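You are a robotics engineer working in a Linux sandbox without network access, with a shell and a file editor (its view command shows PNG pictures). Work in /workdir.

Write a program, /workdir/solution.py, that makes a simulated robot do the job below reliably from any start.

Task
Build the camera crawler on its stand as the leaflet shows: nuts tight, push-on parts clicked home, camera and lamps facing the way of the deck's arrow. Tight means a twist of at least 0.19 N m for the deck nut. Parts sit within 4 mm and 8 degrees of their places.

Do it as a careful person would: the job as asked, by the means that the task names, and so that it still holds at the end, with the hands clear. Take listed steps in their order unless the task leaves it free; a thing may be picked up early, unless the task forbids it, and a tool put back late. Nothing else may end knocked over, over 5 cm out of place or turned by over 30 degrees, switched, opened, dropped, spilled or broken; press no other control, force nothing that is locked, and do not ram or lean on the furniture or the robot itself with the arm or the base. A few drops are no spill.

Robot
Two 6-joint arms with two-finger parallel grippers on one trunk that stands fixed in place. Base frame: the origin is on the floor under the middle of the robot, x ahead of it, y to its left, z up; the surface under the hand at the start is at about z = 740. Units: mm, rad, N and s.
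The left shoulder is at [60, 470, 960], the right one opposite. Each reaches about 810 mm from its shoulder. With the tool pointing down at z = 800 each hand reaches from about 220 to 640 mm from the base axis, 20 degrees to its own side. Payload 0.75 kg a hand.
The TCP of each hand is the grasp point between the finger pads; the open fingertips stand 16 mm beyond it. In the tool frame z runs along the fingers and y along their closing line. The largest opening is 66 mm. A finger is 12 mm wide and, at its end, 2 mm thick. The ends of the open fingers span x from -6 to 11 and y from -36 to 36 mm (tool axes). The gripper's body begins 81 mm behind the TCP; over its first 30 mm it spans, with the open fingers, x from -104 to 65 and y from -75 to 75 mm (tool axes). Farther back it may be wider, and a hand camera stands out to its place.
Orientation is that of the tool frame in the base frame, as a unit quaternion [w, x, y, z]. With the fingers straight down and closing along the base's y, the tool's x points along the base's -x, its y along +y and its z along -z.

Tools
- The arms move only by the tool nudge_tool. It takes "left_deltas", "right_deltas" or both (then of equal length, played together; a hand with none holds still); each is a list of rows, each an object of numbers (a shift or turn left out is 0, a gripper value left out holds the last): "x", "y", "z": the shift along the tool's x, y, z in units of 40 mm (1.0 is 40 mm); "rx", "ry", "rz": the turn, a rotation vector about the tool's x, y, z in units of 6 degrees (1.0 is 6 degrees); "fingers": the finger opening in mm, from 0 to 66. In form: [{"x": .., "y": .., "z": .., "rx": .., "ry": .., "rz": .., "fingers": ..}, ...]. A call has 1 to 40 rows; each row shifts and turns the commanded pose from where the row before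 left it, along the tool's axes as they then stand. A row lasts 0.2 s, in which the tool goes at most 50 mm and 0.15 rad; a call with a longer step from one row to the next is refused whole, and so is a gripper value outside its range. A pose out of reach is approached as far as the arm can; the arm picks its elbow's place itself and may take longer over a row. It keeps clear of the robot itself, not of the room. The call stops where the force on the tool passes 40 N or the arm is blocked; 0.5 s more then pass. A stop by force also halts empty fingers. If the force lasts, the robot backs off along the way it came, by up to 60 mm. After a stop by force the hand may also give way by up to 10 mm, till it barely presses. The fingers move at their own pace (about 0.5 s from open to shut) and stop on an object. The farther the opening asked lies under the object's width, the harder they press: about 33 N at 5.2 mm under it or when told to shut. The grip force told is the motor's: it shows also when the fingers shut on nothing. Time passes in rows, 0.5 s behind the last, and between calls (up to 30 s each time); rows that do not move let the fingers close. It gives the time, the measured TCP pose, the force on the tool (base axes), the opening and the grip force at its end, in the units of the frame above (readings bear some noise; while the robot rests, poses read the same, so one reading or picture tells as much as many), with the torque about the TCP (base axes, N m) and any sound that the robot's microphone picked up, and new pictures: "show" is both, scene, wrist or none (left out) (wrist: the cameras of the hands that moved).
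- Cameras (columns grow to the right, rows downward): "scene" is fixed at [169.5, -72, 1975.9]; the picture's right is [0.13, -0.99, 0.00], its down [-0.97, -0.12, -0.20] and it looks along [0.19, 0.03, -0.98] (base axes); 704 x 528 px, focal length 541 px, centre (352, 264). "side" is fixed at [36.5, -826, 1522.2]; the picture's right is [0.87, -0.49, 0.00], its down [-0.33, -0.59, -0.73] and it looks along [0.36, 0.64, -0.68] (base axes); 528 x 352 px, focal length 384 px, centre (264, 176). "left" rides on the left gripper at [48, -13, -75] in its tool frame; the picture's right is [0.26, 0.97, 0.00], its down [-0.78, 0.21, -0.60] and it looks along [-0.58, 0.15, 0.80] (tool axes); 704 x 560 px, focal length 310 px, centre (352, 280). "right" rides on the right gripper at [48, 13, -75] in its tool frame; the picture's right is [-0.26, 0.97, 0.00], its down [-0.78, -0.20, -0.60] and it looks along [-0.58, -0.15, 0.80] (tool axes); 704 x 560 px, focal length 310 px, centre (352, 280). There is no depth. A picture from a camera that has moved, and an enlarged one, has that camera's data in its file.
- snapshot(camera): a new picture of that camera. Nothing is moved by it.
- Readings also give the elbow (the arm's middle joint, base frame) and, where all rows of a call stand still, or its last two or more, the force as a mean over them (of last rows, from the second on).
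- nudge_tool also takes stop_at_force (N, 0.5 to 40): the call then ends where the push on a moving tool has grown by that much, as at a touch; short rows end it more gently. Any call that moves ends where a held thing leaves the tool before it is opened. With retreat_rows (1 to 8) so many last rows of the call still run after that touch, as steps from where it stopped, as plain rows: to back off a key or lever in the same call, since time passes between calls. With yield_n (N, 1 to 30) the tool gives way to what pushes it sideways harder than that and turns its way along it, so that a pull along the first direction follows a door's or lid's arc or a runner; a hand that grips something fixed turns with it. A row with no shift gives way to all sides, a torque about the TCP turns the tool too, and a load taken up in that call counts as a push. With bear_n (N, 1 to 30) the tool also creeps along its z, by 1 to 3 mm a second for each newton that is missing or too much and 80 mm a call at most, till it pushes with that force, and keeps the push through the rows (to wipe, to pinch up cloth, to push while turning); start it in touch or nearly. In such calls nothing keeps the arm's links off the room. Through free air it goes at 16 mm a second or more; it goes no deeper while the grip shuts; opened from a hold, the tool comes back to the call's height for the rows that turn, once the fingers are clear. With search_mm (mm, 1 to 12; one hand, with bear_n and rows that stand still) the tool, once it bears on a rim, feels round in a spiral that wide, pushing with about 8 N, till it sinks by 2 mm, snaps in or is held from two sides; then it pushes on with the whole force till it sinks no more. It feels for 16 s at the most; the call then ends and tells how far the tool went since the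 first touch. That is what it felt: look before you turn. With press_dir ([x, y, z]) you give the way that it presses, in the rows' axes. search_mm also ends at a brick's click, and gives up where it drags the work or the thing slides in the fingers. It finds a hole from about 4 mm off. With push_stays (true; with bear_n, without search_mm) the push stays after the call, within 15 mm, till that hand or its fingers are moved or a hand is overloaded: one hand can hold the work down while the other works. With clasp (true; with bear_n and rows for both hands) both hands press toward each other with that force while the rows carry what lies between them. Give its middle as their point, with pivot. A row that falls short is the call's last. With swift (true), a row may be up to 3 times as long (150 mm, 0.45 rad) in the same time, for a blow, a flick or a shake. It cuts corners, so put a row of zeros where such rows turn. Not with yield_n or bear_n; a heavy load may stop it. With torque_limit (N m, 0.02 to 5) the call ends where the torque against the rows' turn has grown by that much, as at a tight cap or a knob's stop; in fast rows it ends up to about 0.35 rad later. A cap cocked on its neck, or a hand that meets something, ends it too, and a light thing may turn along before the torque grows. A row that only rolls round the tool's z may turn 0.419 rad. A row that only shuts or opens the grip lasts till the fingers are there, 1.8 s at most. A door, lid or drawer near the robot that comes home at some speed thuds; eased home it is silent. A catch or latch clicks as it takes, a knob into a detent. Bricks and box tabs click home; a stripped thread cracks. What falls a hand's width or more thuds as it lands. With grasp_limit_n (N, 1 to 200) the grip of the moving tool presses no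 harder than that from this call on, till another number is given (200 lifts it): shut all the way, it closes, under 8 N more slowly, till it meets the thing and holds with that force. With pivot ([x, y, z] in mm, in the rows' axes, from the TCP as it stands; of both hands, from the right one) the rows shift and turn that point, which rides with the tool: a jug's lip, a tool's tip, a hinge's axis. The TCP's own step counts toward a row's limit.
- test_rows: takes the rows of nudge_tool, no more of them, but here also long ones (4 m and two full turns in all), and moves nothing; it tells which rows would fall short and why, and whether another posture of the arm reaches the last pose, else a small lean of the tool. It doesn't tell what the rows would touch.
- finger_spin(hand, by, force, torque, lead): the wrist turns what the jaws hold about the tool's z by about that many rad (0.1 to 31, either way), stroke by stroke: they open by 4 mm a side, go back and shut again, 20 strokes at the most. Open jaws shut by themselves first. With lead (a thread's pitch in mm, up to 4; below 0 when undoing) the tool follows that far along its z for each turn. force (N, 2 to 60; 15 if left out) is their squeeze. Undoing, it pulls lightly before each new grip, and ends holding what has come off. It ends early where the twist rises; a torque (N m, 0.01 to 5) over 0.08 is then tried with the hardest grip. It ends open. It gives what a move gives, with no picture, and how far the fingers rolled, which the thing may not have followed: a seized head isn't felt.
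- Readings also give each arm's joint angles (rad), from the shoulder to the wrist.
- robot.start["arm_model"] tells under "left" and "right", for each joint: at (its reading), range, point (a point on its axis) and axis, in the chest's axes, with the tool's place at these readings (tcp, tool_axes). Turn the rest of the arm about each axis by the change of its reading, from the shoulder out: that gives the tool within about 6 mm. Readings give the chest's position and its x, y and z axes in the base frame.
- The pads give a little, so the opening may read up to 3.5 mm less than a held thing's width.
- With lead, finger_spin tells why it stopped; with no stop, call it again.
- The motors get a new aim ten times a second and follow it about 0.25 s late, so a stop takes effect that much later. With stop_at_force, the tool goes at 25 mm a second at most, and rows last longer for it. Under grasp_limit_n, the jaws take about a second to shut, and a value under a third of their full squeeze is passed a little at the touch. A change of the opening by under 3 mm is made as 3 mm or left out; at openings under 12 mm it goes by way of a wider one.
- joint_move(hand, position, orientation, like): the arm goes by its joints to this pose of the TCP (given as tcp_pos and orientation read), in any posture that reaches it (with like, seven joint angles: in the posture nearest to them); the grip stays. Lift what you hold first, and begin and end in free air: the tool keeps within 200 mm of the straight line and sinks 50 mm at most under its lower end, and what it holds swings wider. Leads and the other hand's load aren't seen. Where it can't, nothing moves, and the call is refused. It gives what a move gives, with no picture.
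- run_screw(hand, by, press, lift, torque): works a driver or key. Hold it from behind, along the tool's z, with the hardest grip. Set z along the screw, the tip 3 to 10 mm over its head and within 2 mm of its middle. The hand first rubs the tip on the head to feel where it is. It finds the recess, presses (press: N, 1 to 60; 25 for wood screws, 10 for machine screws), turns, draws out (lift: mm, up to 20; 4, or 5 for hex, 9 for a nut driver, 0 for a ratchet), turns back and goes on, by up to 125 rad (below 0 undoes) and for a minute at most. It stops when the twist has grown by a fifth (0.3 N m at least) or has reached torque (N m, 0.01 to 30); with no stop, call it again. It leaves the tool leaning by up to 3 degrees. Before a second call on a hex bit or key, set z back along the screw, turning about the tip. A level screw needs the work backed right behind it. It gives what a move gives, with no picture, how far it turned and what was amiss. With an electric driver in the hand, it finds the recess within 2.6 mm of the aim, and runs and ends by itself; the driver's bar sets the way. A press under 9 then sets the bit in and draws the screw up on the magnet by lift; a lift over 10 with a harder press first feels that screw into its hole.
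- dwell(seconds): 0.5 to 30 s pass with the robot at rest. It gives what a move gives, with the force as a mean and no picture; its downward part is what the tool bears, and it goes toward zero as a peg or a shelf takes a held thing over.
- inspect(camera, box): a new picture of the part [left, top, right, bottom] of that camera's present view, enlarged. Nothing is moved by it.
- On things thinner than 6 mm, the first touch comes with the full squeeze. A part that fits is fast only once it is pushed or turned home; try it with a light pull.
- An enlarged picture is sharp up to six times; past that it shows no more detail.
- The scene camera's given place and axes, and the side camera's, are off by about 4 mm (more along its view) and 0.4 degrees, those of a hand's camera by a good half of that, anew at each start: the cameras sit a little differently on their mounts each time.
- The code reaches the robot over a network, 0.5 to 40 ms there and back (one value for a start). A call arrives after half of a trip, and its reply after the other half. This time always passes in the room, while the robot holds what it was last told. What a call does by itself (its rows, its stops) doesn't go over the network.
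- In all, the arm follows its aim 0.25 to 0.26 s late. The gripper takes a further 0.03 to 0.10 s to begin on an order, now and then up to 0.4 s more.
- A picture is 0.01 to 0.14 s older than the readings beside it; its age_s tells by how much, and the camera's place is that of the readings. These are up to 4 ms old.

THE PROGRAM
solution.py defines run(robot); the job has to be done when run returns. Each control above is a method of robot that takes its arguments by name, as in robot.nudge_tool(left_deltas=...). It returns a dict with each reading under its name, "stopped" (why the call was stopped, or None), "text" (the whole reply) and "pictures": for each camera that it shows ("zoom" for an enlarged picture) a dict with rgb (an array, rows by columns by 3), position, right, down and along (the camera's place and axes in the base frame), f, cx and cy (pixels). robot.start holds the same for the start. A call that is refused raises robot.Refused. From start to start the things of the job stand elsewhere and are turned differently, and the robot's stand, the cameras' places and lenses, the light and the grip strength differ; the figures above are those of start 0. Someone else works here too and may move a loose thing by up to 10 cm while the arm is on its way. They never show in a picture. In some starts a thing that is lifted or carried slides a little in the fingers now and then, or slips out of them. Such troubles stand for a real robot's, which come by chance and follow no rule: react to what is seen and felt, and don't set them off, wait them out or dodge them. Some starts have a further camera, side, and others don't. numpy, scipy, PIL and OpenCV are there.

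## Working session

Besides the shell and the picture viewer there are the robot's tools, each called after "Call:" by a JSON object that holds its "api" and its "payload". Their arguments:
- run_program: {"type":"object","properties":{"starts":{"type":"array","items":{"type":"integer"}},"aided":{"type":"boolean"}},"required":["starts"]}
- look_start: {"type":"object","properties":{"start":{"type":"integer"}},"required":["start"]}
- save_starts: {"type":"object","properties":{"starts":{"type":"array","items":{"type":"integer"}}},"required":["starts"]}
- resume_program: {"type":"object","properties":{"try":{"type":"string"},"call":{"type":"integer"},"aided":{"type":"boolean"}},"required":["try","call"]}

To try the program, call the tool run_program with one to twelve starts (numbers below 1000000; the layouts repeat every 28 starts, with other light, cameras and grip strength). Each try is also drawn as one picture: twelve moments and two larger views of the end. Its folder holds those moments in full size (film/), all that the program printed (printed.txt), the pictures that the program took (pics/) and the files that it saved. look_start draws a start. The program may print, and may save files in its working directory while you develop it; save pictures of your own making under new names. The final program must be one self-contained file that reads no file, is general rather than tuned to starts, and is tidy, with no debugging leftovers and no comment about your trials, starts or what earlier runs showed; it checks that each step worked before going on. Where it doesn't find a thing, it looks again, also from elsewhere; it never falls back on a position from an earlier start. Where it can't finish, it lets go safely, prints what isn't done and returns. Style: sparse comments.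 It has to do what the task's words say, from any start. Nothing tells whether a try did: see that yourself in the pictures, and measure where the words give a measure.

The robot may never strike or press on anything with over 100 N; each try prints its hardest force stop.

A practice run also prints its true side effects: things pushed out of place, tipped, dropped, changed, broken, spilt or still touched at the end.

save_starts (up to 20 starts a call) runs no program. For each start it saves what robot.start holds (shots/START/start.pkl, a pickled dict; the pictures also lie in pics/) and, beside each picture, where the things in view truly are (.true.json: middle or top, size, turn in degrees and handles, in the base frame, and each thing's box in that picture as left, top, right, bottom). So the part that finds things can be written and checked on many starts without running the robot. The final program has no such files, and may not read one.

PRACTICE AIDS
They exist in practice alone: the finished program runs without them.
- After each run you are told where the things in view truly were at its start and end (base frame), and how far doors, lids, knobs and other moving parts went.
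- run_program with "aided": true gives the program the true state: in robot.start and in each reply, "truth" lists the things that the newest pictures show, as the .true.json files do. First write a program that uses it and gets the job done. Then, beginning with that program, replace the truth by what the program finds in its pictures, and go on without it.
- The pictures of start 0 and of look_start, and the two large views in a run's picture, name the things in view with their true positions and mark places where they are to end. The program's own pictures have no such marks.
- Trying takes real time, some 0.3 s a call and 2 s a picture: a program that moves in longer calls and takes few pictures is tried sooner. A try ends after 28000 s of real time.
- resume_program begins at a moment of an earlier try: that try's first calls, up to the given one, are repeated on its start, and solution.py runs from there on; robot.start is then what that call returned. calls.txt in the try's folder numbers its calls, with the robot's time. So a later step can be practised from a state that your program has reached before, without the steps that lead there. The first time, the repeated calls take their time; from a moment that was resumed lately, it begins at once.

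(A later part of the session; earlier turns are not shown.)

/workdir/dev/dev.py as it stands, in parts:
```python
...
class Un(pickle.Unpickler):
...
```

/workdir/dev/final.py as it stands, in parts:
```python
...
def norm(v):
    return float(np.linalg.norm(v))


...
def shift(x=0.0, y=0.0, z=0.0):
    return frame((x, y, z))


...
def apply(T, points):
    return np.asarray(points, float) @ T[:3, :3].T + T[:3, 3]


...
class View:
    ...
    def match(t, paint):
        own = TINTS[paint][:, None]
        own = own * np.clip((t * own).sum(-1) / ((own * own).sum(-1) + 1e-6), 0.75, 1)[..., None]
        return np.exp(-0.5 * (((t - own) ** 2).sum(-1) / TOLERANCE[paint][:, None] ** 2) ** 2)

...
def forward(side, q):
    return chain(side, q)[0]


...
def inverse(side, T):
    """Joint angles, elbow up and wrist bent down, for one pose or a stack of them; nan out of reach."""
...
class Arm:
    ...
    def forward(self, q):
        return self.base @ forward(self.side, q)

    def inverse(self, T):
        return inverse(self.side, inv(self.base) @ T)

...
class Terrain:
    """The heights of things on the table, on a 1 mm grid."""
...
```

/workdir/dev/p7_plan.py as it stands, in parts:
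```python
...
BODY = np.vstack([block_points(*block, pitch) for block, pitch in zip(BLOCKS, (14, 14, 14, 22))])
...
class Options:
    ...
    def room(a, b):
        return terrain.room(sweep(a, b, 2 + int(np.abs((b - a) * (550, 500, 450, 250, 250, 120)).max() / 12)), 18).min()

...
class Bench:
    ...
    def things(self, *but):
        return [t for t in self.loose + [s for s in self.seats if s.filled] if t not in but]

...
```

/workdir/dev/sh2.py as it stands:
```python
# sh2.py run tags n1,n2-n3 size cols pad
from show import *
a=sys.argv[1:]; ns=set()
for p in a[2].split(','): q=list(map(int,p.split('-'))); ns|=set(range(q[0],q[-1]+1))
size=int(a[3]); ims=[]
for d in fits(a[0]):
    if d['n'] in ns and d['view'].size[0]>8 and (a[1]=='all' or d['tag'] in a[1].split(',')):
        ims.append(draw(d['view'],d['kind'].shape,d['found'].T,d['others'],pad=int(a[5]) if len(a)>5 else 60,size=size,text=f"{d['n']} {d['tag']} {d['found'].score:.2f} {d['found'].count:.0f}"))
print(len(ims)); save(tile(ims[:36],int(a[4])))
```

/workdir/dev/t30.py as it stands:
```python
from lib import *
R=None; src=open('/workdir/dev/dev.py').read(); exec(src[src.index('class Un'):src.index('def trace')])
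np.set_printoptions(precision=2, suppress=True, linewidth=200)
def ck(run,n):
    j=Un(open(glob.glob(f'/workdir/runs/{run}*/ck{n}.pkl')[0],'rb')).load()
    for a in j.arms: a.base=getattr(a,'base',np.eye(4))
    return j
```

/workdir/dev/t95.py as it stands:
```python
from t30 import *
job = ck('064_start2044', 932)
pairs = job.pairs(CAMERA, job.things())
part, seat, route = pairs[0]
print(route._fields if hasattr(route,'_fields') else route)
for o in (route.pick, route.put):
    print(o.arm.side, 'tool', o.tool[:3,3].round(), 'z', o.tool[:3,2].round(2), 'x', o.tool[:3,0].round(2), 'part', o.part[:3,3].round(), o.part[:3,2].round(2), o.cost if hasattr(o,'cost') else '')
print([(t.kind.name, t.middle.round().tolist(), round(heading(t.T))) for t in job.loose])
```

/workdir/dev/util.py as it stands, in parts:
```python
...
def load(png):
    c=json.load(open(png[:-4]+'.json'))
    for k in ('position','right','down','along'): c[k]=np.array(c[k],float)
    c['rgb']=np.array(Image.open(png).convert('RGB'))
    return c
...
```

```bash
cd /workdir/dev; grep -n '^BODY' -B2 -A6 p7_plan.py | cut -c1-200; sed -n 443,475p p8_job.py | cut -c1-170; cat >> t95.py <<'EOF'
o=route.put
print('q', o.arm.inverse(o.tool).round(2), o.arm.inverse(shift(z=30)@o.tool).round(2))
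b=apply(o.tool, BODY); print('body lowest', b[np.argsort(b[:,2])[:6]].round())
print('room', Terrain(job.things(part)).room(b, 9))
EOF
python3 t95.py | tail -10; python3 - <<'EOF'
import json,cv2,numpy as np
ims=[cv2.imread(f'/workdir/runs/064_start2044/pics/{n}_zoom.png') for n in (945,946,952)]
print([i.shape for i in ims])
ims=[cv2.resize(i,(500,int(500*i.shape[0]/i.shape[1]))) for i in ims]; h=max(i.shape[0] for i in ims)
cv2.imwrite('/workdir/pics/m.png',np.hstack([np.pad(i,((0,h-i.shape[0]),(0,0),(0,0))) for i in ims]))
EOF
```

```text
59-BLOCKS = (((-28, 28), (-76, 76), (-112, -81)), ((28, 66), (-30, 30), (-115, -62)),
60-          ((-106, -55), (-26, 26), (-153, -92)), ((-40, 40), (-40, 40), (-235, -112)))
61:BODY = np.vstack([block_points(*block, pitch) for block, pitch in zip(BLOCKS, (14, 14, 14, 22))])
62:BODY_CORNERS = np.vstack([block_points(*block, 55) for block in BLOCKS])
63-
64-
65-@lru_cache
66-def finger_points(opening):
67-    points = []
68-    for back in (0, 3, 6, 10, 14, 19, 25, 32, 40, 50, 60, 72, 84, 96):
                costs.append(20 * np.mean((terrain.under(ahead, 3) > low + 3) | (lookup(ground, ahead) == 0)) + stretch(frame(ahead.mean(0))) / 25)
        arm, tool = self.handiest(np.reshape(tools, (-1, 4, 4)), 14, np.array(costs))
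        self.travel(arm, raised(arm, tool, 45), 14)
        self.lower(arm, tool, EZ, (18, 8, 0))
        arm.line(frame(55 * unit(tool[:3, 0] * (1, 1, 0))) @ tool, free=False)
        self.withdraw(arm)

    def lower(self, arm, tool, up, heights):
        """Go down toward the pose in stages, to stop early on meeting something."""
        for height in heights:
            lead, mm_per_newton = 0, (jacobian(arm.side, arm.q) @ arm.give(up, PAD))[:3] @ up
            for attempt in itertools.count():
                arm.line(frame(height * up) @ tool)
                short = (arm.pose[:3, 3] - tool[:3, 3]) @ up - height
                trace("lower", height, gap(frame(height * up) @ tool, arm.pose), (arm.force, arm.side, arm.joints.round(2), arm.pose[:3, 3].round(), (arm.bias * 1e3).roun
                if short < 3.5:
                    break
                lead += short / 2
                if attempt == 3 or attempt and lead + short > 16 * mm_per_newton:
                    raise Trouble("the hand met something")

    def pinch(self, arm, thing, tool, opening, width):
        up = way_out(thing.kind, thing.T, tool)
        height = (arm.pose[:3, 3] - tool[:3, 3]) @ up
        arm.line(raised(arm, frame(30 * up) @ tool, max(height - 30, 0)), opening=opening)
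        arm.reach(frame(30 * up) @ tool, 1.0, 3)
        self.lower(arm, tool, up, (18, 8, 0))
        arm.reach(tool, 1.0, 1)
        arm.grip(0)
        trace("pinch", arm.width, width, gap(tool, arm.pose))  #D
        if not width - 4.5 < arm.width < width + 6:
            raise Trouble("the grip missed")

right tool [ 426. -580.  762.] z [-0.61  0.35 -0.71] x [-0.61  0.35  0.71] part [ 420. -573.  822.] [-0.  0. -1.] 
[('leaflet', [746.0, -10.0, 876.0], 9), ('parts rack', [443.0, -349.0, 756.0], 0), ('board', [432.0, 301.0, 749.0], -3), ('stand', [343.0, -29.0, 768.0], -48), ('lamp', [536.0, -551.0, 752.0], -175), ('lamp', [543.0, -339.0, 763.0], 87), ('mast camera', [358.0, -576.0, 760.0], 180), ('roll bar', [466.0, -417.0, 798.0], 0), ('roll bar', [465.0, -464.0, 798.0], 0), ('antenna', [381.0, -291.0, 793.0], 0), ('antenna', [381.0, -241.0, 793.0], 0)]
q [-0.36  0.98  1.25  0.12  1.71  0.13] [-0.36  0.91  1.27  0.12  1.76  0.14]
body lowest [[ 553. -639.  752.]
 [ 560. -628.  752.]
 [ 547. -650.  752.]
 [ 540. -662.  752.]
 [ 534. -673.  752.]
 [ 548. -666.  761.]]
room 11.918881681795597
[(560, 704, 3), (560, 704, 3), (560, 704, 3)]
```

View /workdir/runs/064_start2044/film/09_1827s.png

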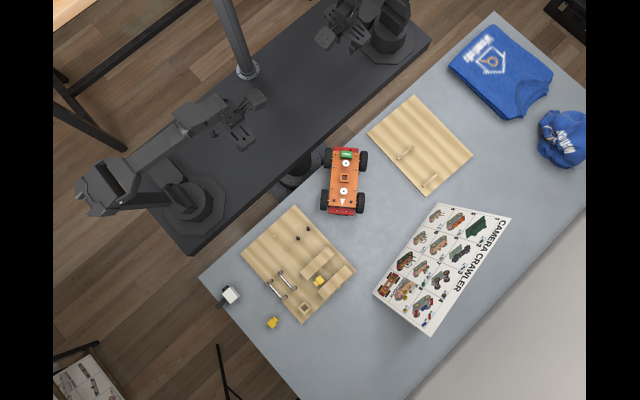

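```bash
cd /workdir/dev; grep -h '  lower 0' ../runs/064_start2044/log.txt | head -2; cat > t96.py <<'EOF'
from lib import *
import re
np.set_printoptions(precision=2, suppress=True, linewidth=200)
rows=[]
for p in sorted(glob.glob('/workdir/runs/0[456]*/log.txt')):
    for l in open(p):
        if '  lower ' not in l: continue
        m=re.match(r'\[(\d+)\]\s+lower (\S+) \[(.*?)\] \(array\(\[(.*?)\]\), \'(\w+)\', array\(\[(.*?)\]\), array\(\[(.*?)\]\)',l)
        if not m: continue
        f=lambda s: np.array([float(x) for x in s.replace(',',' ').split()])
        q=f(m[6]); side=m[5]
        if len(q)==7: q=np.delete(q,2)
        rows.append((p.split('/')[3],int(m[1]),float(m[2]),f(m[3]),f(m[4]),side,q,f(m[7])))
print(len(rows)); print(rows[0])
out=[]
for r in rows:
    q=r[6].copy()
    T=forward(r[5],q)
    if norm(T[:3,3]-r[7])>40:
        q=q*np.array([-1,1,1,-1,1,-1]); T=forward(r[5],q)
    if norm(T[:3,3]-r[7])>40: continue
    T[:3,3]=r[7]; b=apply(T,BODY); out.append((b[:,2].min(),r[0],r[1],r[2],T[:3,0].round(2),T[:3,2].round(2),r[7],r[3][:3],r[4]))
print(len(out))
for o in sorted(out,key=lambda o:o[0])[:25]: print(f'{o[0]:.0f}',*o[1:])
EOF
python3 t96.py
```

```text
135
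('046_start1029', 283, 18.0, array([ 0.4, -0.4,  6.7, -0.2, -0.5,  0.1]), array([-11.4,   5.2,   1.3]), 'left', array([-0.42,  0.98,  0.85,  0.08,  1.48,  0.66]), array([563., 266., 805.]))
135
766 052_start2021 295 8.0 [ 0.   -0.7   0.71] [ 0.05 -0.71 -0.7 ] [432. 584. 778.] [ 3.1 -1.1  4.3] [-3.1 -4.5 17.7]
767 064_start2049 306 8.0 [-0.02 -0.7   0.72] [ 0.04 -0.72 -0.7 ] [493. 579. 780.] [ 4.2 -4.4  6.2] [-3.2 -4.  10.5]
767 064_start2049 307 8.0 [-0.02 -0.7   0.72] [ 0.04 -0.72 -0.7 ] [493. 579. 780.] [ 4.3 -4.3  5.7] [-4.  -5.3 12. ]
767 064_start2049 308 8.0 [-0.02 -0.7   0.71] [ 0.03 -0.71 -0.7 ] [493. 580. 779.] [ 3.8 -3.8  5.4] [-0.8 -2.2 14. ]
767 064_start2049 309 8.0 [-0.02 -0.7   0.71] [ 0.03 -0.71 -0.7 ] [493. 580. 779.] [ 3.9 -3.4  4.9] [-1.4 -5.2 15.6]
767 052_start2021 293 8.0 [-0.01 -0.7   0.71] [ 0.05 -0.71 -0.7 ] [432. 583. 779.] [ 2.7 -1.4  4.7] [-5.8 -4.1 13.2]
767 052_start2021 294 8.0 [ 0.   -0.7   0.71] [ 0.05 -0.71 -0.7 ] [432. 584. 779.] [ 3.2 -1.2  4.8] [-3.2 -4.1 16.3]
768 052_start2021 292 8.0 [ 0.   -0.7   0.71] [ 0.05 -0.71 -0.7 ] [432. 583. 780.] [ 3.3 -1.6  5.5] [ 0.2 -0.9  7.7]
774 064_start2048 269 8.0 [-0.06 -0.73  0.69] [-0.03 -0.69 -0.73] [503. 581. 780.] [ 2.2 -3.5  5. ] [-5.2 -4.6  8.6]
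774 064_start2048 271 8.0 [-0.07 -0.73  0.68] [-0.03 -0.68 -0.74] [504. 583. 779.] [ 3.2 -1.9  3.6] [-4.1 -4.6 12.1]
774 057_start2035 731 8.0 [ 0.45 -0.53  0.72] [ 0.45 -0.56 -0.7 ] [ 328. -199.  787.] [ 0.3 -1.4  3.9] [ 1.  -3.8 -0.5]
775 064_start2048 270 8.0 [-0.05 -0.73  0.68] [-0.04 -0.68 -0.73] [504. 583. 780.] [ 3.2 -2.   4.5] [-6.9 -4.5 10.2]
778 053_start2028 1036 18.0 [-0.24  0.68  0.7 ] [-0.22  0.66 -0.72] [ 369. -444.  786.] [ 0.2 -0.5  6.9] [-7.  -1.3 21.8]
779 053_start2028 1035 18.0 [-0.24  0.68  0.69] [-0.22  0.65 -0.72] [ 369. -444.  786.] [-0.1 -0.6  7.2] [-0.3 -3.3 13.3]
788 064_start2048 194 18.0 [-0.69 -0.05 -0.72] [ 0.72  0.04 -0.69] [401.  60. 793.] [ 2.7 -0.   3.6] [ 0.3  2.8 -0.3]
789 064_start2048 193 18.0 [-0.69 -0.06 -0.72] [ 0.72  0.04 -0.69] [402.  60. 794.] [3.  0.2 4.2] [ 1.3  3.8 -1. ]
789 052_start2020 154 18.0 [-0.7  -0.05 -0.72] [ 0.72  0.02 -0.7 ] [398.  62. 794.] [1.7 1.6 3.7] [-2.7 -8.  -0.2]
791 062_start2039 388 0.0 [-0.48 -0.67 -0.57] [ 0.28  0.5  -0.82] [ 680. -239.  779.] [0.7 2.  4.7] [-2.4  0.1  0.5]
794 062_start2039 1025 8.0 [-0.72 -0.06 -0.69] [ 0.67  0.19 -0.72] [654. -71. 798.] [0.5 0.3 4.4] [-10.8  -9.    2.3]
801 057_start2030 1165 18.0 [-0.44  0.67 -0.59] [ 0.27 -0.53 -0.81] [642. 111. 792.] [ 0.1 -0.7  4.9] [-9.   4.6  0.8]
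802 050_start1035 1556 18.0 [0.38 0.72 0.58] [ 0.33  0.48 -0.81] [ 371. -382.  790.] [12.1 -1.1  4.7] [ 2.4 -0.7 -3.6]
802 057_start2029 772 18.0 [-0.74 -0.37 -0.56] [ 0.49  0.27 -0.83] [614. -81. 788.] [ 1.3 -0.3  5. ] [-3.1 -1.5 -0.3]
802 050_start1035 1557 18.0 [0.38 0.72 0.58] [ 0.33  0.48 -0.81] [ 367. -382.  790.] [ 7.9 -1.1  4.7] [-1.2  0.   2. ]
806 046_start1034 449 8.0 [-0.75 -0.19 -0.63] [ 0.64 -0.44 -0.63] [ 704. -308.  822.] [-0.2  0.7  3.8] [-12.1  -6.5   2. ]
807 057_start2030 224 8.0 [-0.45  0.63 -0.63] [ 0.31 -0.55 -0.78] [ 384. -147.  802.] [-0.3 -1.2  4.1] [-1.   2.2  0.6]
```

```bash
cd /workdir/dev; cat > t97.py <<'EOF'
from t30 import *
import re
seen=set(); out=[]
for p in sorted(glob.glob('/workdir/runs/0[56]*/ck*.pkl')):
    try: j=Un(open(p,'rb')).load()
    except Exception as e: continue
    for a in j.arms:
        pk=getattr(a,'pick',None)
        if pk is None: continue
        key=tuple(pk.tool[:3,3].round(1))
        if key in seen: continue
        seen.add(key)
        if pk.tool[2,0]>0.4:
            b=apply(pk.tool,BODY); i=b[:,2].argmin()
            out.append((b[i,2],p.split('/')[3],p.split('/')[4],pk.tool[:3,3].round(),pk.tool[:3,0].round(2),b[i].round()))
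print(len(seen),len(out))
for o in sorted(out,key=lambda o:o[0])[:30]: print(f'{o[0]:.0f}',*o[1:])
EOF
time python3 t97.py
```

```text
1188 126
745 062_start2042 ck131.pkl [359.  97. 755.] [-0.55 -0.44  0.71] [451. 205. 745.]
745 051_start1032 ck1018.pkl [ 342. -396.  755.] [-0.18  0.68  0.71] [ 403. -525.  745.]
745 050_start1034 ck91.pkl [357.  95. 755.] [-0.55 -0.44  0.71] [450. 203. 745.]
745 057_start2035 ck1330.pkl [ 513. -458.  755.] [0.01 0.71 0.71] [ 537. -598.  745.]
745 062_start2038 ck118.pkl [ 391. -133.  755.] [ 0.24 -0.67  0.71] [369.   8. 745.]
746 053_start2023 ck125.pkl [379.  11. 755.] [ 0.71 -0.    0.71] [239.  38. 746.]
746 050_start1034 ck1298.pkl [ 410. -387.  755.] [0.42 0.57 0.71] [ 347. -514.  746.]
746 064_start2049 ck233.pkl [ 378. -459.  755.] [ 0.47 -0.53  0.71] [ 266. -371.  746.]
746 064_start2046 ck396.pkl [382.  51. 756.] [0.61 0.36 0.71] [275. -43. 746.]
746 050_start1030 ck120.pkl [ 392. -133.  755.] [ 0.24 -0.67  0.71] [369.   8. 746.]
746 050_start1024 ck122.pkl [423. -89. 756.] [0.68 0.19 0.71] [ 295. -151.  746.]
746 057_start2036 ck1499.pkl [ 506. -480.  756.] [0.36 0.61 0.71] [ 413. -588.  746.]
746 050_start1033 ck1275.pkl [ 487. -467.  756.] [-0.35  0.61  0.71] [ 579. -575.  746.]
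746 052_start2021 ck226.pkl [ 378. -457.  756.] [ 0.46 -0.53  0.71] [ 305. -335.  746.]
746 052_start2019 ck1080.pkl [ 514. -506.  756.] [0.   0.71 0.71] [ 540. -646.  746.]
746 050_start1023 ck1876.pkl [ 491. -559.  756.] [0.62 0.35 0.71] [ 357. -606.  746.]
746 052_start2016 ck1064.pkl [ 563. -592.  756.] [0.   0.71 0.7 ] [ 589. -732.  746.]
747 064_start2047 ck1192.pkl [ 507. -516.  756.] [0.36 0.61 0.7 ] [ 414. -624.  747.]
748 050_start1033 ck1028.pkl [274. 228. 759.] [-0.71  0.01  0.71] [414. 252. 748.]
750 053_start2024 ck355.pkl [362.  64. 761.] [-0.61 -0.35  0.71] [497. 111. 750.]
750 053_start2025 ck254.pkl [402. 120. 761.] [0.7  0.   0.71] [262. 145. 750.]
751 064_start2044 ck1100.pkl [521.   9. 762.] [ 0.04 -0.7   0.71] [487. 147. 751.]
751 057_start2032 ck1105.pkl [691. 471. 762.] [ 0.61 -0.35  0.71] [583. 563. 751.]
752 062_start2038 ck1080.pkl [ 457. -535.  761.] [-0.61  0.36  0.7 ] [ 591. -583.  752.]
752 062_start2039 ck1211.pkl [427. 653. 763.] [ 0.35 -0.61  0.71] [335. 762. 752.]
754 064_start2046 ck1649.pkl [ 392. -280.  764.] [ 0.61 -0.35  0.71] [ 257. -233.  754.]
754 053_start2025 ck228.pkl [419.  46. 764.] [-0.   -0.71  0.71] [394. 186. 754.]
754 052_start2018 ck1495.pkl [597. 507. 764.] [ 0.01 -0.7   0.71] [570. 646. 754.]
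754 050_start1033 ck1192.pkl [ 327. -460.  764.] [-0.35  0.61  0.71] [ 420. -568.  754.]
754 053_start2024 ck332.pkl [ 539. -384.  764.] [-0.11  0.7   0.71] [ 536. -527.  754.]
real	0m16.157s
user	0m5.437s
sys	0m5.372s
```

```bash
cd /workdir/dev; python3 sh2.py 064_start2044 held 944,947,951,954 600 2 400; grep -n 'def line' -A26 p5_arm.py | cut -c1-170; grep -n 'def follow' -A32 p5_arm.py | cut -c1-170
```

```text
4
184:    def line(self, T, **options):
185-        """Go straight to the pose."""
186-        start = self.pose
187-        step = gap(start, T)
188-        n = 1 + int(max(norm(step[:3]) / 25, norm(step[3:]) / 0.1))
189-        self.follow([self.solve(moved(start, step * (i + 1) / n)) for i in range(n)], **options)
190-
191-    def miss(self, T):
192-        step = gap(self.pose, T)
193-        return max(norm(step[:3]), 60 * norm(step[3:]))
194-
195-    def trim(self, T, tip=PAD, upward=0.3, free=True):
196-        """Make a small move toward the pose with only those joints that are worth moving; tells whether any were.
197-        What counts is the place of the tip, a point in the tool's frame, and its height only by that share."""
198-        lever = np.eye(6)
199-        lever[:3, 3:] = -skew(self.pose[:3, :3] @ tip)
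200-        weights = np.array([[1], [1], [upward], [50], [50], [50]]) * lever
201-        J, miss = weights @ jacobian(self.side, self.q), weights @ gap(self.pose, T)
202-        steps = np.linalg.pinv(J * JOINT_SETS[:, None], 1e-6) @ miss * JOINT_SETS
203-        slips = np.linalg.norm(J, axis=0) * SLIP * JOINT_SETS * np.where(steps * self.way > 0, 0.5, 1)
204-        step = steps[np.argmin(((steps @ J.T - miss) ** 2 + slips ** 2).sum(1))]
205-        if step.any():
206-            self.follow([self.q + step / 2, self.q + step], free)
207-        return bool(step.any())
208-
209-    def reach(self, T, within=0.7, tries=4, tip=PAD, upward=0.3):
210-        """Go straight to the pose and correct what is left."""
169:    def follow(self, path, free=True, opening=None):
170-        """Go through these joint angles, aiming ahead of each joint's friction; then ease off."""
171-        rows, last = [], self.q
172-        for q in path:
173-            way = np.sign(q - last) * (np.abs(q - last) > 1e-4)
174-            self.way = np.where(way != 0, way, self.way)
175-            rows += self.rows_to(q - self.offsets + self.bias + way * FRICTION)
176-            last = q
177-        rows += [{}, {}] + self.rows_to(q - self.offsets + self.bias)
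178-        if opening is not None and opening != self.opening:
179-            self.opening = rows[0]["fingers"] = float(opening)
180-        self.send(rows)
181-        if free:
182-            self.bias = (self.bias + self.aim - self.joints) / 2
183-
184-    def line(self, T, **options):
185-        """Go straight to the pose."""
186-        start = self.pose
187-        step = gap(start, T)
188-        n = 1 + int(max(norm(step[:3]) / 25, norm(step[3:]) / 0.1))
189-        self.follow([self.solve(moved(start, step * (i + 1) / n)) for i in range(n)], **options)
190-
191-    def miss(self, T):
192-        step = gap(self.pose, T)
193-        return max(norm(step[:3]), 60 * norm(step[3:]))
194-
195-    def trim(self, T, tip=PAD, upward=0.3, free=True):
196-        """Make a small move toward the pose with only those joints that are worth moving; tells whether any were.
197-        What counts is the place of the tip, a point in the tool's frame, and its height only by that share."""
198-        lever = np.eye(6)
199-        lever[:3, 3:] = -skew(self.pose[:3, :3] @ tip)
200-        weights = np.array([[1], [1], [upward], [50], [50], [50]]) * lever
201-        J, miss = weights @ jacobian(self.side, self.q), weights @ gap(self.pose, T)
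```

View /workdir/pics/m.png

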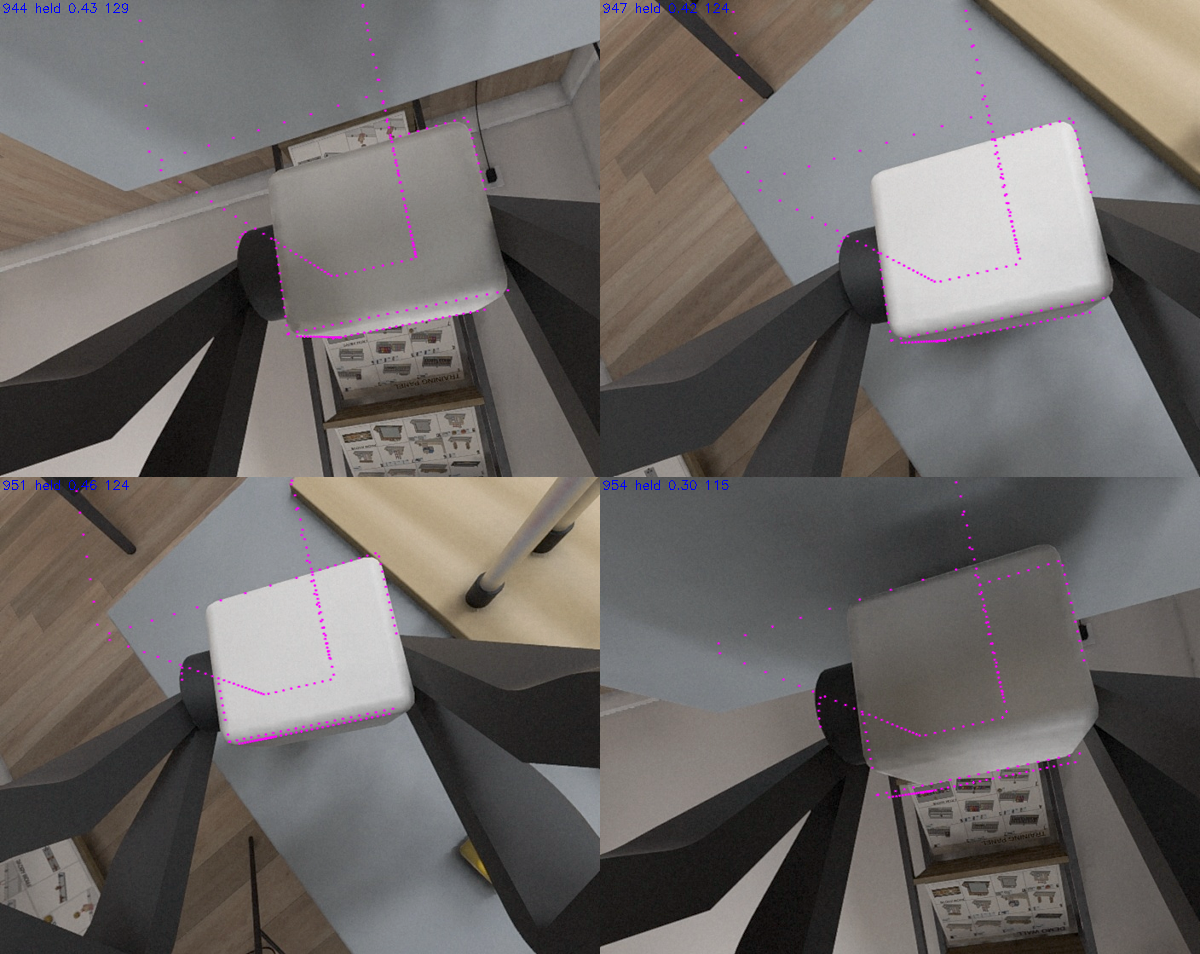

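```bash
cd /workdir/dev; grep -h 'mast camera' ../runs/064_start2044/log.txt | awk -F'[][]' '$2<1016' | grep -v 'heldfar\|survey' | cut -c1-150; grep -n '^CAMERA' -A8 p4_parts.py | cut -c1-190; python3 sh2.py 064_start2044 look,anyhow,stays 934,980,1013 500 3 120
```

```text
[731] fit stays mast camera 0.64 118 [-0.5 -0.7  0.1 -1.7  0.3 -0.5] at [ 474.3 -198.1  740.1] 
[908] fit anyhow mast camera 0.52 171 [  3.4 -55.8  22.2 -90.2  -4.1   1.1] at [ 478.3 -253.2  762.2] 
[908] fit look mast camera 0.52 171 [  3.4 -55.8  22.2 -90.2  -4.1   1.1] at [ 478.3 -253.2  762.2] 
[910] fit look mast camera 0.54 165 [ 0.2 -0.7  0.5  0.1  0.3  0.1] at [ 478.5 -253.9  762.7] 
[921] fit held mast camera 0.40 139 [-0.6 -0.2  3.   0.  -0.2 -0.1] at [ 475.4 -255.6  812.8] 
[924] fit held mast camera 0.53 122 [ 0.1 -0.   0.2  0.2 -0.2  0. ] at [ 363.8 -535.4  792.4] 
[934] fit look mast camera 0.68 108 [ 2.3 -0.2 -0.1  0.1 -0.1 -0.2] at [ 364.3 -535.2  759.9] 
[944] fit held mast camera 0.43 129 [-0.5 -0.1 -0.5  0.  -0.4 -0. ] at [ 367.5 -535.2  820.6] 
[947] fit held mast camera 0.42 124 [-0.8 -0.2 -1.4  0.   1.3 -0.2] at [ 418.9 -574.1  867.6] 
[951] fit held mast camera 0.46 124 [ 0.5  0.1 -3.6 -0.1  4.8  0.1] at [ 423.  -575.3  893. ] 
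[954] fit held mast camera 0.30 115 [ 1.6  0.1  0.1  0.  -0.   0.1] at [ 365.5 -531.2  781.4] 
[974] fit stays mast camera 0.51 194 [ 0.5  0.6 -0.8 -1.8  0.8 -0. ] at [ 364.8 -534.6  759. ] 
[980] fit anyhow mast camera 0.51 168 [ 0.4 -0.  -0.2  0.  -0.1 -0. ] at [ 364.7 -535.2  759.7] 
[980] fit look mast camera 0.51 168 [ 0.5 -0.  -0.2 -0.  -0.1 -0.1] at [ 364.8 -535.2  759.7] 
[990] fit held mast camera 0.47 136 [ 0.4 -0.3  0.5 -0.1 -0.4 -0.1] at [ 363.5 -534.9  818. ] 
[1013] fit look mast camera 0.67 199 [-0.1  0.1 -0.3 -0.2  0.2  0. ] at [ 508.1 -620.9  759.7] 
139:CAMERA = Kind("mast camera", [box((-9, 9), (-9, 9), (0, 46), BLACK), box((-26, 22), (-20, 20), (46, 82), WHITE, 3.5),
140-                              rod((22, 0, 64), (34, 0, 64), 13, BLACK)], key=BLACK, rests=SIX_WAYS, lays=(1, 2, 3, 5),
141-              grips=leans((0, 0, 64), EY, 40) + leans((4, 0, 64), EX, 60, 0.7) + leans((-18, 0, 64), EZ, 36, 1)
142-              + [g for axis in (EX, EY) for g in leans((0, 0, 32), axis, 18, 1.5) + leans((0, 0, 18), axis, 18, 2.5)])
143-LAMP = Kind("lamp", [*walls(0, 0, (4.5, 4.5), 4.5, (0, 12), YELLOW), box((-13.7, 13.7), (-11.7, 11.7), (12, 36), YELLOW, 2),
144-                     rod((13, 0, 24), (14.7, 0, 24), 9, METAL)], 2, YELLOW, rests=SIX_WAYS, lays=(0, 1, 2, 3),
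145-            grips=leans((0, 0, 24), EY, 24) + leans((0.5, 0, 24), EX, 29) + leans((0, 0, 18), EZ, 36, 1.5))
146-NUT = Kind("deck nut", [peg(0, 0, (0, 10.5), 9, METAL), peg(0, 0, (10.5, 25), 12.25, METAL), peg(0, 0, (-0.05, 25.05), 3.3, BLACK)],
147-           2, twins=spins(15), rests=(EZ, EX, -EZ), lays=(0, 1),
4
```

View /workdir/pics/m.png

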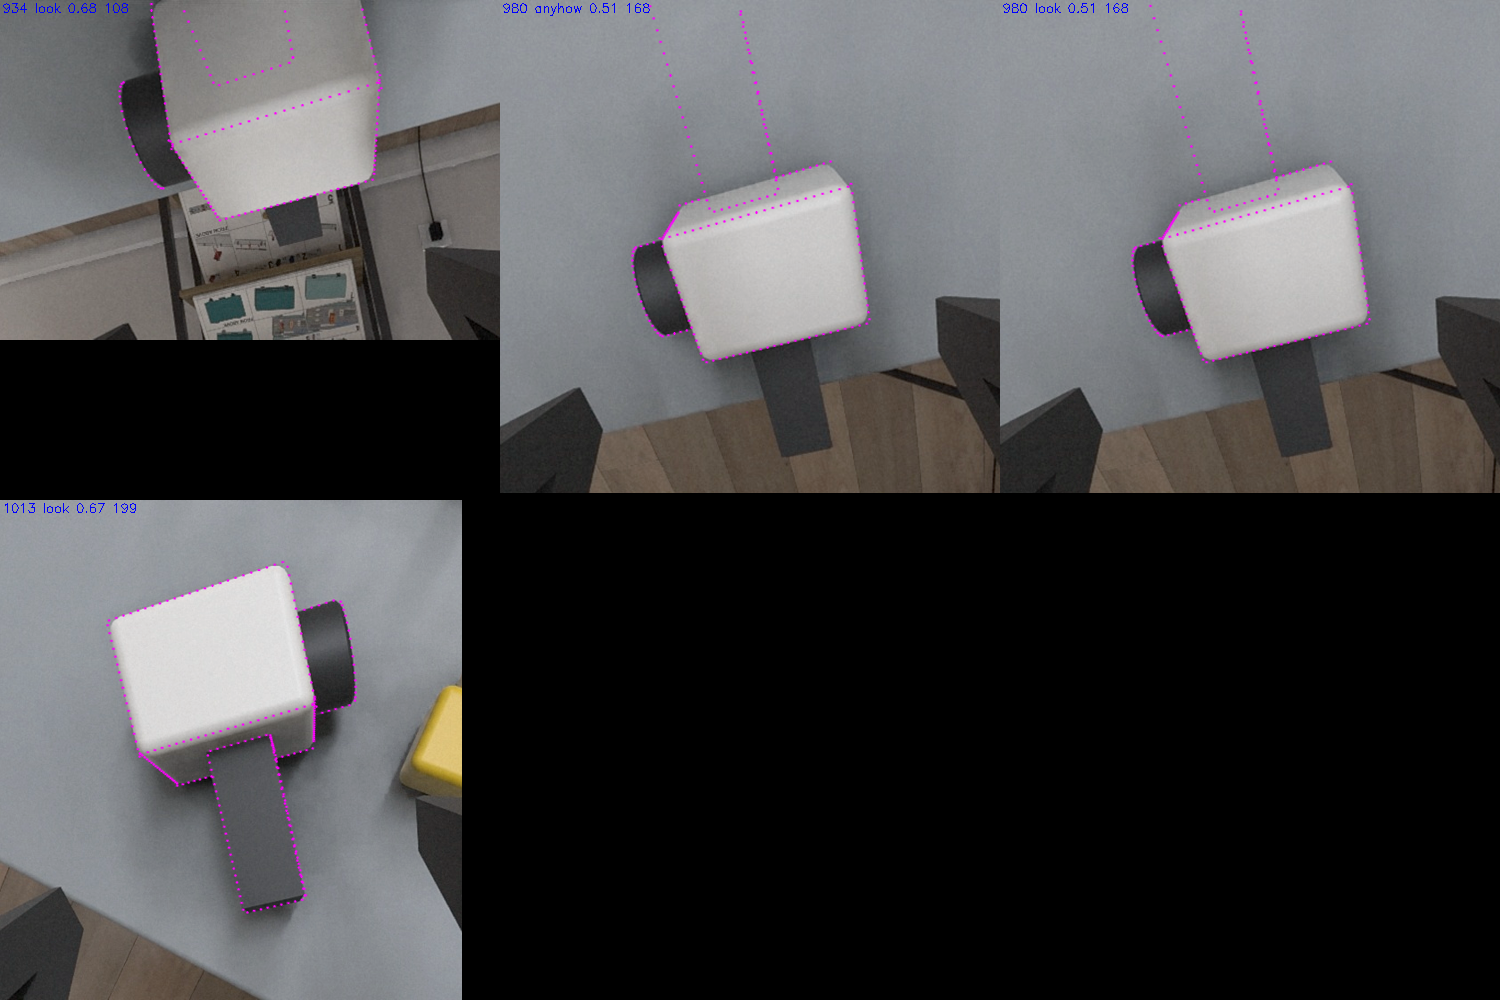

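```bash
cd /workdir/dev; sed -n 196,262p p8_job.py | cut -c1-190; grep -n 'def fit_anyhow' -A26 p6_find.py | cut -c1-190; grep -n 'def lookalikes' -A12 p[4-8]_*.py | cut -c1-190; grep -n 'def mirrored\|def rivals\|def refit\|def settle' p[2-8]_*.py; python3 sh2.py 064_start2044 look,anyhow,stays,calib 0-912 400 4 100 >/dev/null; grep -h 'mast camera' ../runs/064_start2044/log.txt | awk -F'[][]' '$2<908' | cut -c1-150 | grep -v survey
```

```text
                    i = np.argmax(np.min([np.linalg.norm(q - p, axis=1) for p in taken] or [0 * costs], 0) - 0.5 * costs)
                    taken.append(q[i])
                    self.travel(arm, poses[i], WIDEST)
                    views.append(arm.picture())
            gains = [g for g in map(white_balance, views) if (g != 1).any()]
            arm.gains = np.median(gains, axis=0) if gains else arm.gains
            views = [view.tinted(arm.gains) for view in views]
            arm.find_fingers(views)
            for n, view in enumerate(views):
                seen = [t for t in big if view.shows(t.middle, 40) and view.grain(t.middle) < 2]
                shots += [(arm, view, t) for t in seen]
                sightings += [s for t in seen for s in sight(arm, view, t, 40 if n < 3 else 15)]
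                if n in (2, 5, len(views) - 1):
                    calibrate(self.arms, overhead + sightings, flat)
        sightings = [s for shot in shots for s in sight(*shot, 5)]
        for arm in self.arms:
            if sum(s.arm is arm for s in sightings) < 4:
                raise Trouble(f"the {arm.side} hand's camera could not be calibrated")
        self.scene_error = calibrate(self.arms, overhead + sightings, flat)
        for thing in self.loose:
            if thing not in big:
                thing.T = settled(thing.kind, eye @ self.scene_error @ inv(eye) @ thing.T, self.terrain_of_fixtures(), eye[:3, 3])

    def picture(self, arm, thing, mm):
        if arm.load:
            arm.load.T = arm.pose @ arm.hold
        return arm.picture((apply(thing.T, thing.shape.corners.reshape(-1, 1, 3)) + CUBE * mm).reshape(-1, 3))

    def look(self, arm, thing, mm=12):
        """Measure a loose thing with the hand's camera; tells whether it is there."""
        view = self.picture(arm, thing, mm + 4)
        others, terrain = self.around(view, thing), self.terrain_under(thing)
        poses = [thing.T] + [thing.T @ shift(z=25) @ turn(EX, 180)] * (thing.kind is NUT)
        found = max((fit_lying(view, thing.kind, T, terrain, others, mm) for T in poses), key=lambda f: f.score)
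        if thing.kind is BAR and found.score < 0.62 and thing.T[2, 2] > 0.7:
            view, upright = self.picture(arm, thing, 60), levelled(thing.T, thing.T[2, 3] - TABLE)
            leaning = max((seek(view, thing.shape, upright @ turn(EX, a), spread((4, 4, 2), 5), self.around(view, thing), 6)
                           for a in range(-42, 43, 6)), key=lambda f: f.score)
            found = max(found, leaning, key=lambda f: f.score * min(f.count, 130))
        if found.score < 0.52 and thing.kind not in (STAND, CHASSIS, DECK, NUT):
            view = self.picture(arm, thing, 30)
            others = self.around(view, thing)
            other = fit_anyhow(view, thing.kind, thing.T, terrain, others)
            trace("fit", "anyhow", view, thing, other)  #D
            if other.score > 0.5 and worth(other) > 1.35 * worth(found) + 0.3:
                apart, T = min(((norm(gap(thing.kind.twin_near(T, thing.T), thing.T) * (1, 1, 1, 50, 50, 50)), T)
                                for T in lookalikes(thing.kind, other.T)), key=lambda pair: pair[0])
                found, thing.votes = other._replace(T=T), thing.votes * (apart < 25)
        trace("fit", "look", view, thing, found)  #D
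        if found.score < {STAND: 0.22, NUT: 0.43}.get(thing.kind, 0.3) or found.count < 15:
            return False
        thing.T = found.T
        thing.vote(view, others, terrain)
        return True

    def make_sure(self, arm, thing):
        """Look from other sides until it is plain where the thing's label or lens is."""
        for _ in range(2):
            if thing.sure:
                break
            poses, costs = viewpoints(arm, Terrain(self.things()), thing.middle, (170, 230, 300))
            if not len(poses):
                break
            sights = unit((poses @ arm.mount)[:, :3, 3] - thing.middle)
            rivals = np.array(lookalikes(thing.kind, thing.T))[np.argsort(-thing.votes)[:2]]
            facing = np.minimum(sights @ (rivals[:, :3, :3] @ MARKS[thing.kind].normal).T, 0.55).max(1)
            if facing.max() < 0.2:
142:def fit_anyhow(view, kind, T, terrain, others):
143-    """Fit a thing that lies at about this place, in whichever of its rests."""
144-    middle, low = apply(T, kind.shape.middle), apply(T, kind.shape.skin)[:, 2].min()
145-    small = view.shrunk(kind.shape.reach / 40 / view.grain(middle))
146-    rough = [seek(small, kind.shape, frame((*middle[:2], low)) @ way, spread((8, 8, 1), (2, 2, 10)), others, 12)
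147-             for rest in kind.rests for way in kind.ways(rest, range(0, 360, 20))]
148-    return max((fit_lying(view, kind, f.T, terrain, others, 4) for f in sorted(rough, key=worth)[-6:]), key=worth)
149-
150-
151-def paint_odds(rgb):
152-    """For each pixel, the log odds of each paint against the bare ground, and how much it looks like the table."""
153-    rgb = rgb.astype(np.float32)
154-    hue, light = tint(rgb), np.log(rgb.mean(-1) + 1)
155-
156-    def like(centre, width, lo, hi, glare=0.0):
157-        centre = centre * np.clip(hue @ centre / (centre @ centre), 1 - glare, 1)[..., None]
158-        off = ((hue - centre) ** 2).sum(-1) / width ** 2 + (light - np.clip(light, np.log(lo), np.log(hi))) ** 2 / 0.01
159-        return (1 + off / 6) ** -4
160-
161-    table = like(tint(TABLE_GREY), 0.035, 112, 176)
162-    likes = [like(TINTS[p], HUE[p], *LIGHT[p], 0.35 * (p <= GREEN)) for p in range(len(HUE))]
163-    ground = table + likes[WOOD] + 0.25 * like(tint(TABLE_GREY), 0.04, 80, 120)
164-    odds = [np.log((a + 0.04) / ((table if p == WOOD else ground) + 0.04)) for p, a in enumerate(likes)]
165-    odds[METAL] = np.maximum(odds[METAL], 0.2)
166-    return np.clip(np.dstack(odds), -2, 2.5).astype(np.float32), table
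167-
168-
p6_find.py:188:def lookalikes(kind, T):
p6_find.py-189-    return [T] + [T @ S for S in (MARKS[kind].lookalikes if kind in MARKS else ())]
p6_find.py-190-
p6_find.py-191-
p6_find.py-192-class Thing:
p6_find.py-193-    """Something on the table; votes gather the evidence for each of its lookalike poses."""
p6_find.py-194-
p6_find.py-195-    on_stand = None
p6_find.py-196-
p6_find.py-197-    def __init__(self, kind, T):
p6_find.py-198-        self.kind, self.shape, self.T, self.relief = kind, kind.shape, T, None
p6_find.py-199-        self.votes = np.zeros(len(lookalikes(kind, T)))
p6_find.py-200-
p6_find.py:85:def settled(kind, T, terrain, eye):
[731] fit stays mast camera 0.64 118 [-0.5 -0.7  0.1 -1.7  0.3 -0.5] at [ 474.3 -198.1  740.1] 
```

```bash
cd /workdir/dev; sed -n 85,141p p6_find.py | cut -c1-190; grep -n 'def worth' -A4 p[2-6]_*.py; cat sh2.py | head -30 | cut -c1-220; grep -n 'def approach' -A34 p8_job.py | cut -c1-170
```

```text
def settled(kind, T, terrain, eye):
    """The resting pose next to T where the thing lies on level ground, else T."""
    for rest in restings(kind, T, terrain, eye, 14):
        points = apply(rest, kind.shape.skin)
        if np.ptp(terrain.under(points[points[:, 2] < points[:, 2].min() + 1], 2)) < 1 and terrain.room(points) > -0.5:
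            return rest
    return T


def tipped(kind, T, terrain):
    """The pose tipped and lowered till the thing rests on uneven ground."""
    for _ in range(3):
        points, middle = apply(T, kind.shape.skin), apply(T, kind.shape.middle)
        levers = np.c_[np.ones(len(points)), np.cross(points - middle, EZ)[:, :2]]
        step = linprog((1, 0, 0), -levers, points[:, 2] - terrain.under(points), bounds=((-99, 99), (-0.1, 0.1), (-0.1, 0.1))).x
        T = T if step is None else frame(middle + step[0] * EZ, rot(np.r_[step[1:], 0])) @ frame(-middle) @ T
    return T


def seek_thing(view, kind, T, prior, others, mm, turns=(0,)):
    """Like seek; the gleam on a nut that lies on its side can pass for its edge, so that is also tried to either side."""
    fits = [seek(view, kind.shape, T, prior, others, mm, turns)]
    if kind is NUT and abs(T[2, 2]) < 0.7 and fits[0].score > 0.3:
        side = np.cross(fits[0].T[:3, 2], EZ)
        fits += [seek(view, kind.shape, frame(d * side) @ S, prior, others, 2)
                 for S, d in ((T, 0), *((fits[0].T, d) for d in (-7, -3.5, 3.5, 7)))]
    return max(fits, key=lambda f: f.score)


def fit_lying(view, kind, T, terrain, others, mm):
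    """Fit a thing that lies about, and most likely lies level."""
    def search(T, prior, mm):
        return seek_thing(view, kind, T, prior, others, mm, (0, -12, 12) if mm > 8 else (0,))

    def sunk(T):
        points = apply(T, kind.shape.skin)
        return np.percentile(terrain.under(points) - points[:, 2], 97)

    eye, found = view.T[:3, 3], search(T, spread((mm, mm, 5), 8), mm)
    rests = [(S, 3) for S in restings(kind, found.T, terrain, eye, 25)]
    rests += [(S, mm) for S in restings(kind, T, terrain, eye, 14) if found.score < 0.55 or kind is NUT]
    levels = [search(S, spread((mm, mm, 0.5), (0.5, 0.5, 5)), mm) for S, mm in rests]
    level = max((f for f in levels if sunk(f.T) < 4), key=lambda f: f.score, default=None)
    best = max(found.score, level.score if level else 0)
    if best < 0.65 and np.ptp(terrain.under(apply(found.T, kind.shape.skin))) > 3:
        leaning = max((search(tipped(kind, S, terrain), spread((mm, mm, 1), (1.5, 1.5, 5)), mm) for S in (T, found.T)), key=lambda f: f.score)
        if leaning.score > 1.12 * best:
            return leaning
    if level and level.score > (0.7 if sunk(found.T) > 2.5 else 0.9) * found.score:
        return level
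    return found._replace(T=slid(kind, found.T, eye, np.clip(sunk(found.T), 0, 3)))


def worth(found):
    return (found.score - 0.25) * np.sqrt(found.count)


p6_find.py:138:def worth(found):
p6_find.py-139-    return (found.score - 0.25) * np.sqrt(found.count)
p6_find.py-140-
p6_find.py-141-
p6_find.py-142-def fit_anyhow(view, kind, T, terrain, others):
# sh2.py run tags n1,n2-n3 size cols pad
from show import *
a=sys.argv[1:]; ns=set()
for p in a[2].split(','): q=list(map(int,p.split('-'))); ns|=set(range(q[0],q[-1]+1))
size=int(a[3]); ims=[]
for d in fits(a[0]):
    if d['n'] in ns and d['view'].size[0]>8 and (a[1]=='all' or d['tag'] in a[1].split(',')):
        ims.append(draw(d['view'],d['kind'].shape,d['found'].T,d['others'],pad=int(a[5]) if len(a)>5 else 60,size=size,text=f"{d['n']} {d['tag']} {d['found'].score:.2f} {d['found'].count:.0f}"))
print(len(ims)); save(tile(ims[:36],int(a[4])))
398:    def approach(self, thing, plan):
399-        """Bring a hand over the thing and measure it, till the plan holds; gives the route and the tool's pose for the grip."""
400-        sights = []
401-        for attempt in range(6):
402-            route = plan()
403-            if route:
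404-                arm, pose = route.pick.arm, self.over(route.pick.arm, route.pick.tool, 25 + thing.shape.reach / 2)
405-            elif len(sights) < 2:
406-                arm, pose = self.vantage(thing, sights)
407-            else:
408-                break
409-            before = thing.T
410-            if arm:
411-                self.travel(arm, pose, WIDEST)
412-            if not arm or not self.look(arm, thing):
413-                self.loose.remove(thing)
414-                self.ghosts.append(thing)
415-                raise Trouble(f"the {thing.kind.name} is not where it was")
416-            step, apart = thing.T @ inv(before), norm(gap(before, thing.T) * (1, 1, 1, 50, 50, 50))
417-            if not thing.sure and (not attempt or apart > 25 and attempt < 3):
418-                self.make_sure(arm, thing)
419-            elif route and apart < 5 + 3 * max(attempt - 1, 0):
420-                part, tool = step @ route.pick.part, step @ route.pick.tool
421-                cost, opening = access(Terrain(self.things(thing)), thing.kind, route.pick.grip, part, tool)
422-                if np.isfinite(cost + strain(arm, tool)):
423-                    return route, route.pick._replace(part=part, tool=tool), opening
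424-        if not route and not self.reserve:
425-            with suppress(Trouble):
426-                self.shove(thing)
427-        if not self.in_the_way(thing, 0):
428-            self.loose.remove(thing)
429-        raise Trouble(f"the {thing.kind.name} can't be got at")
430-
431-    def shove(self, thing):
432-        """Push a thing that offers no grip near its top, so that it topples or comes into the open."""
```

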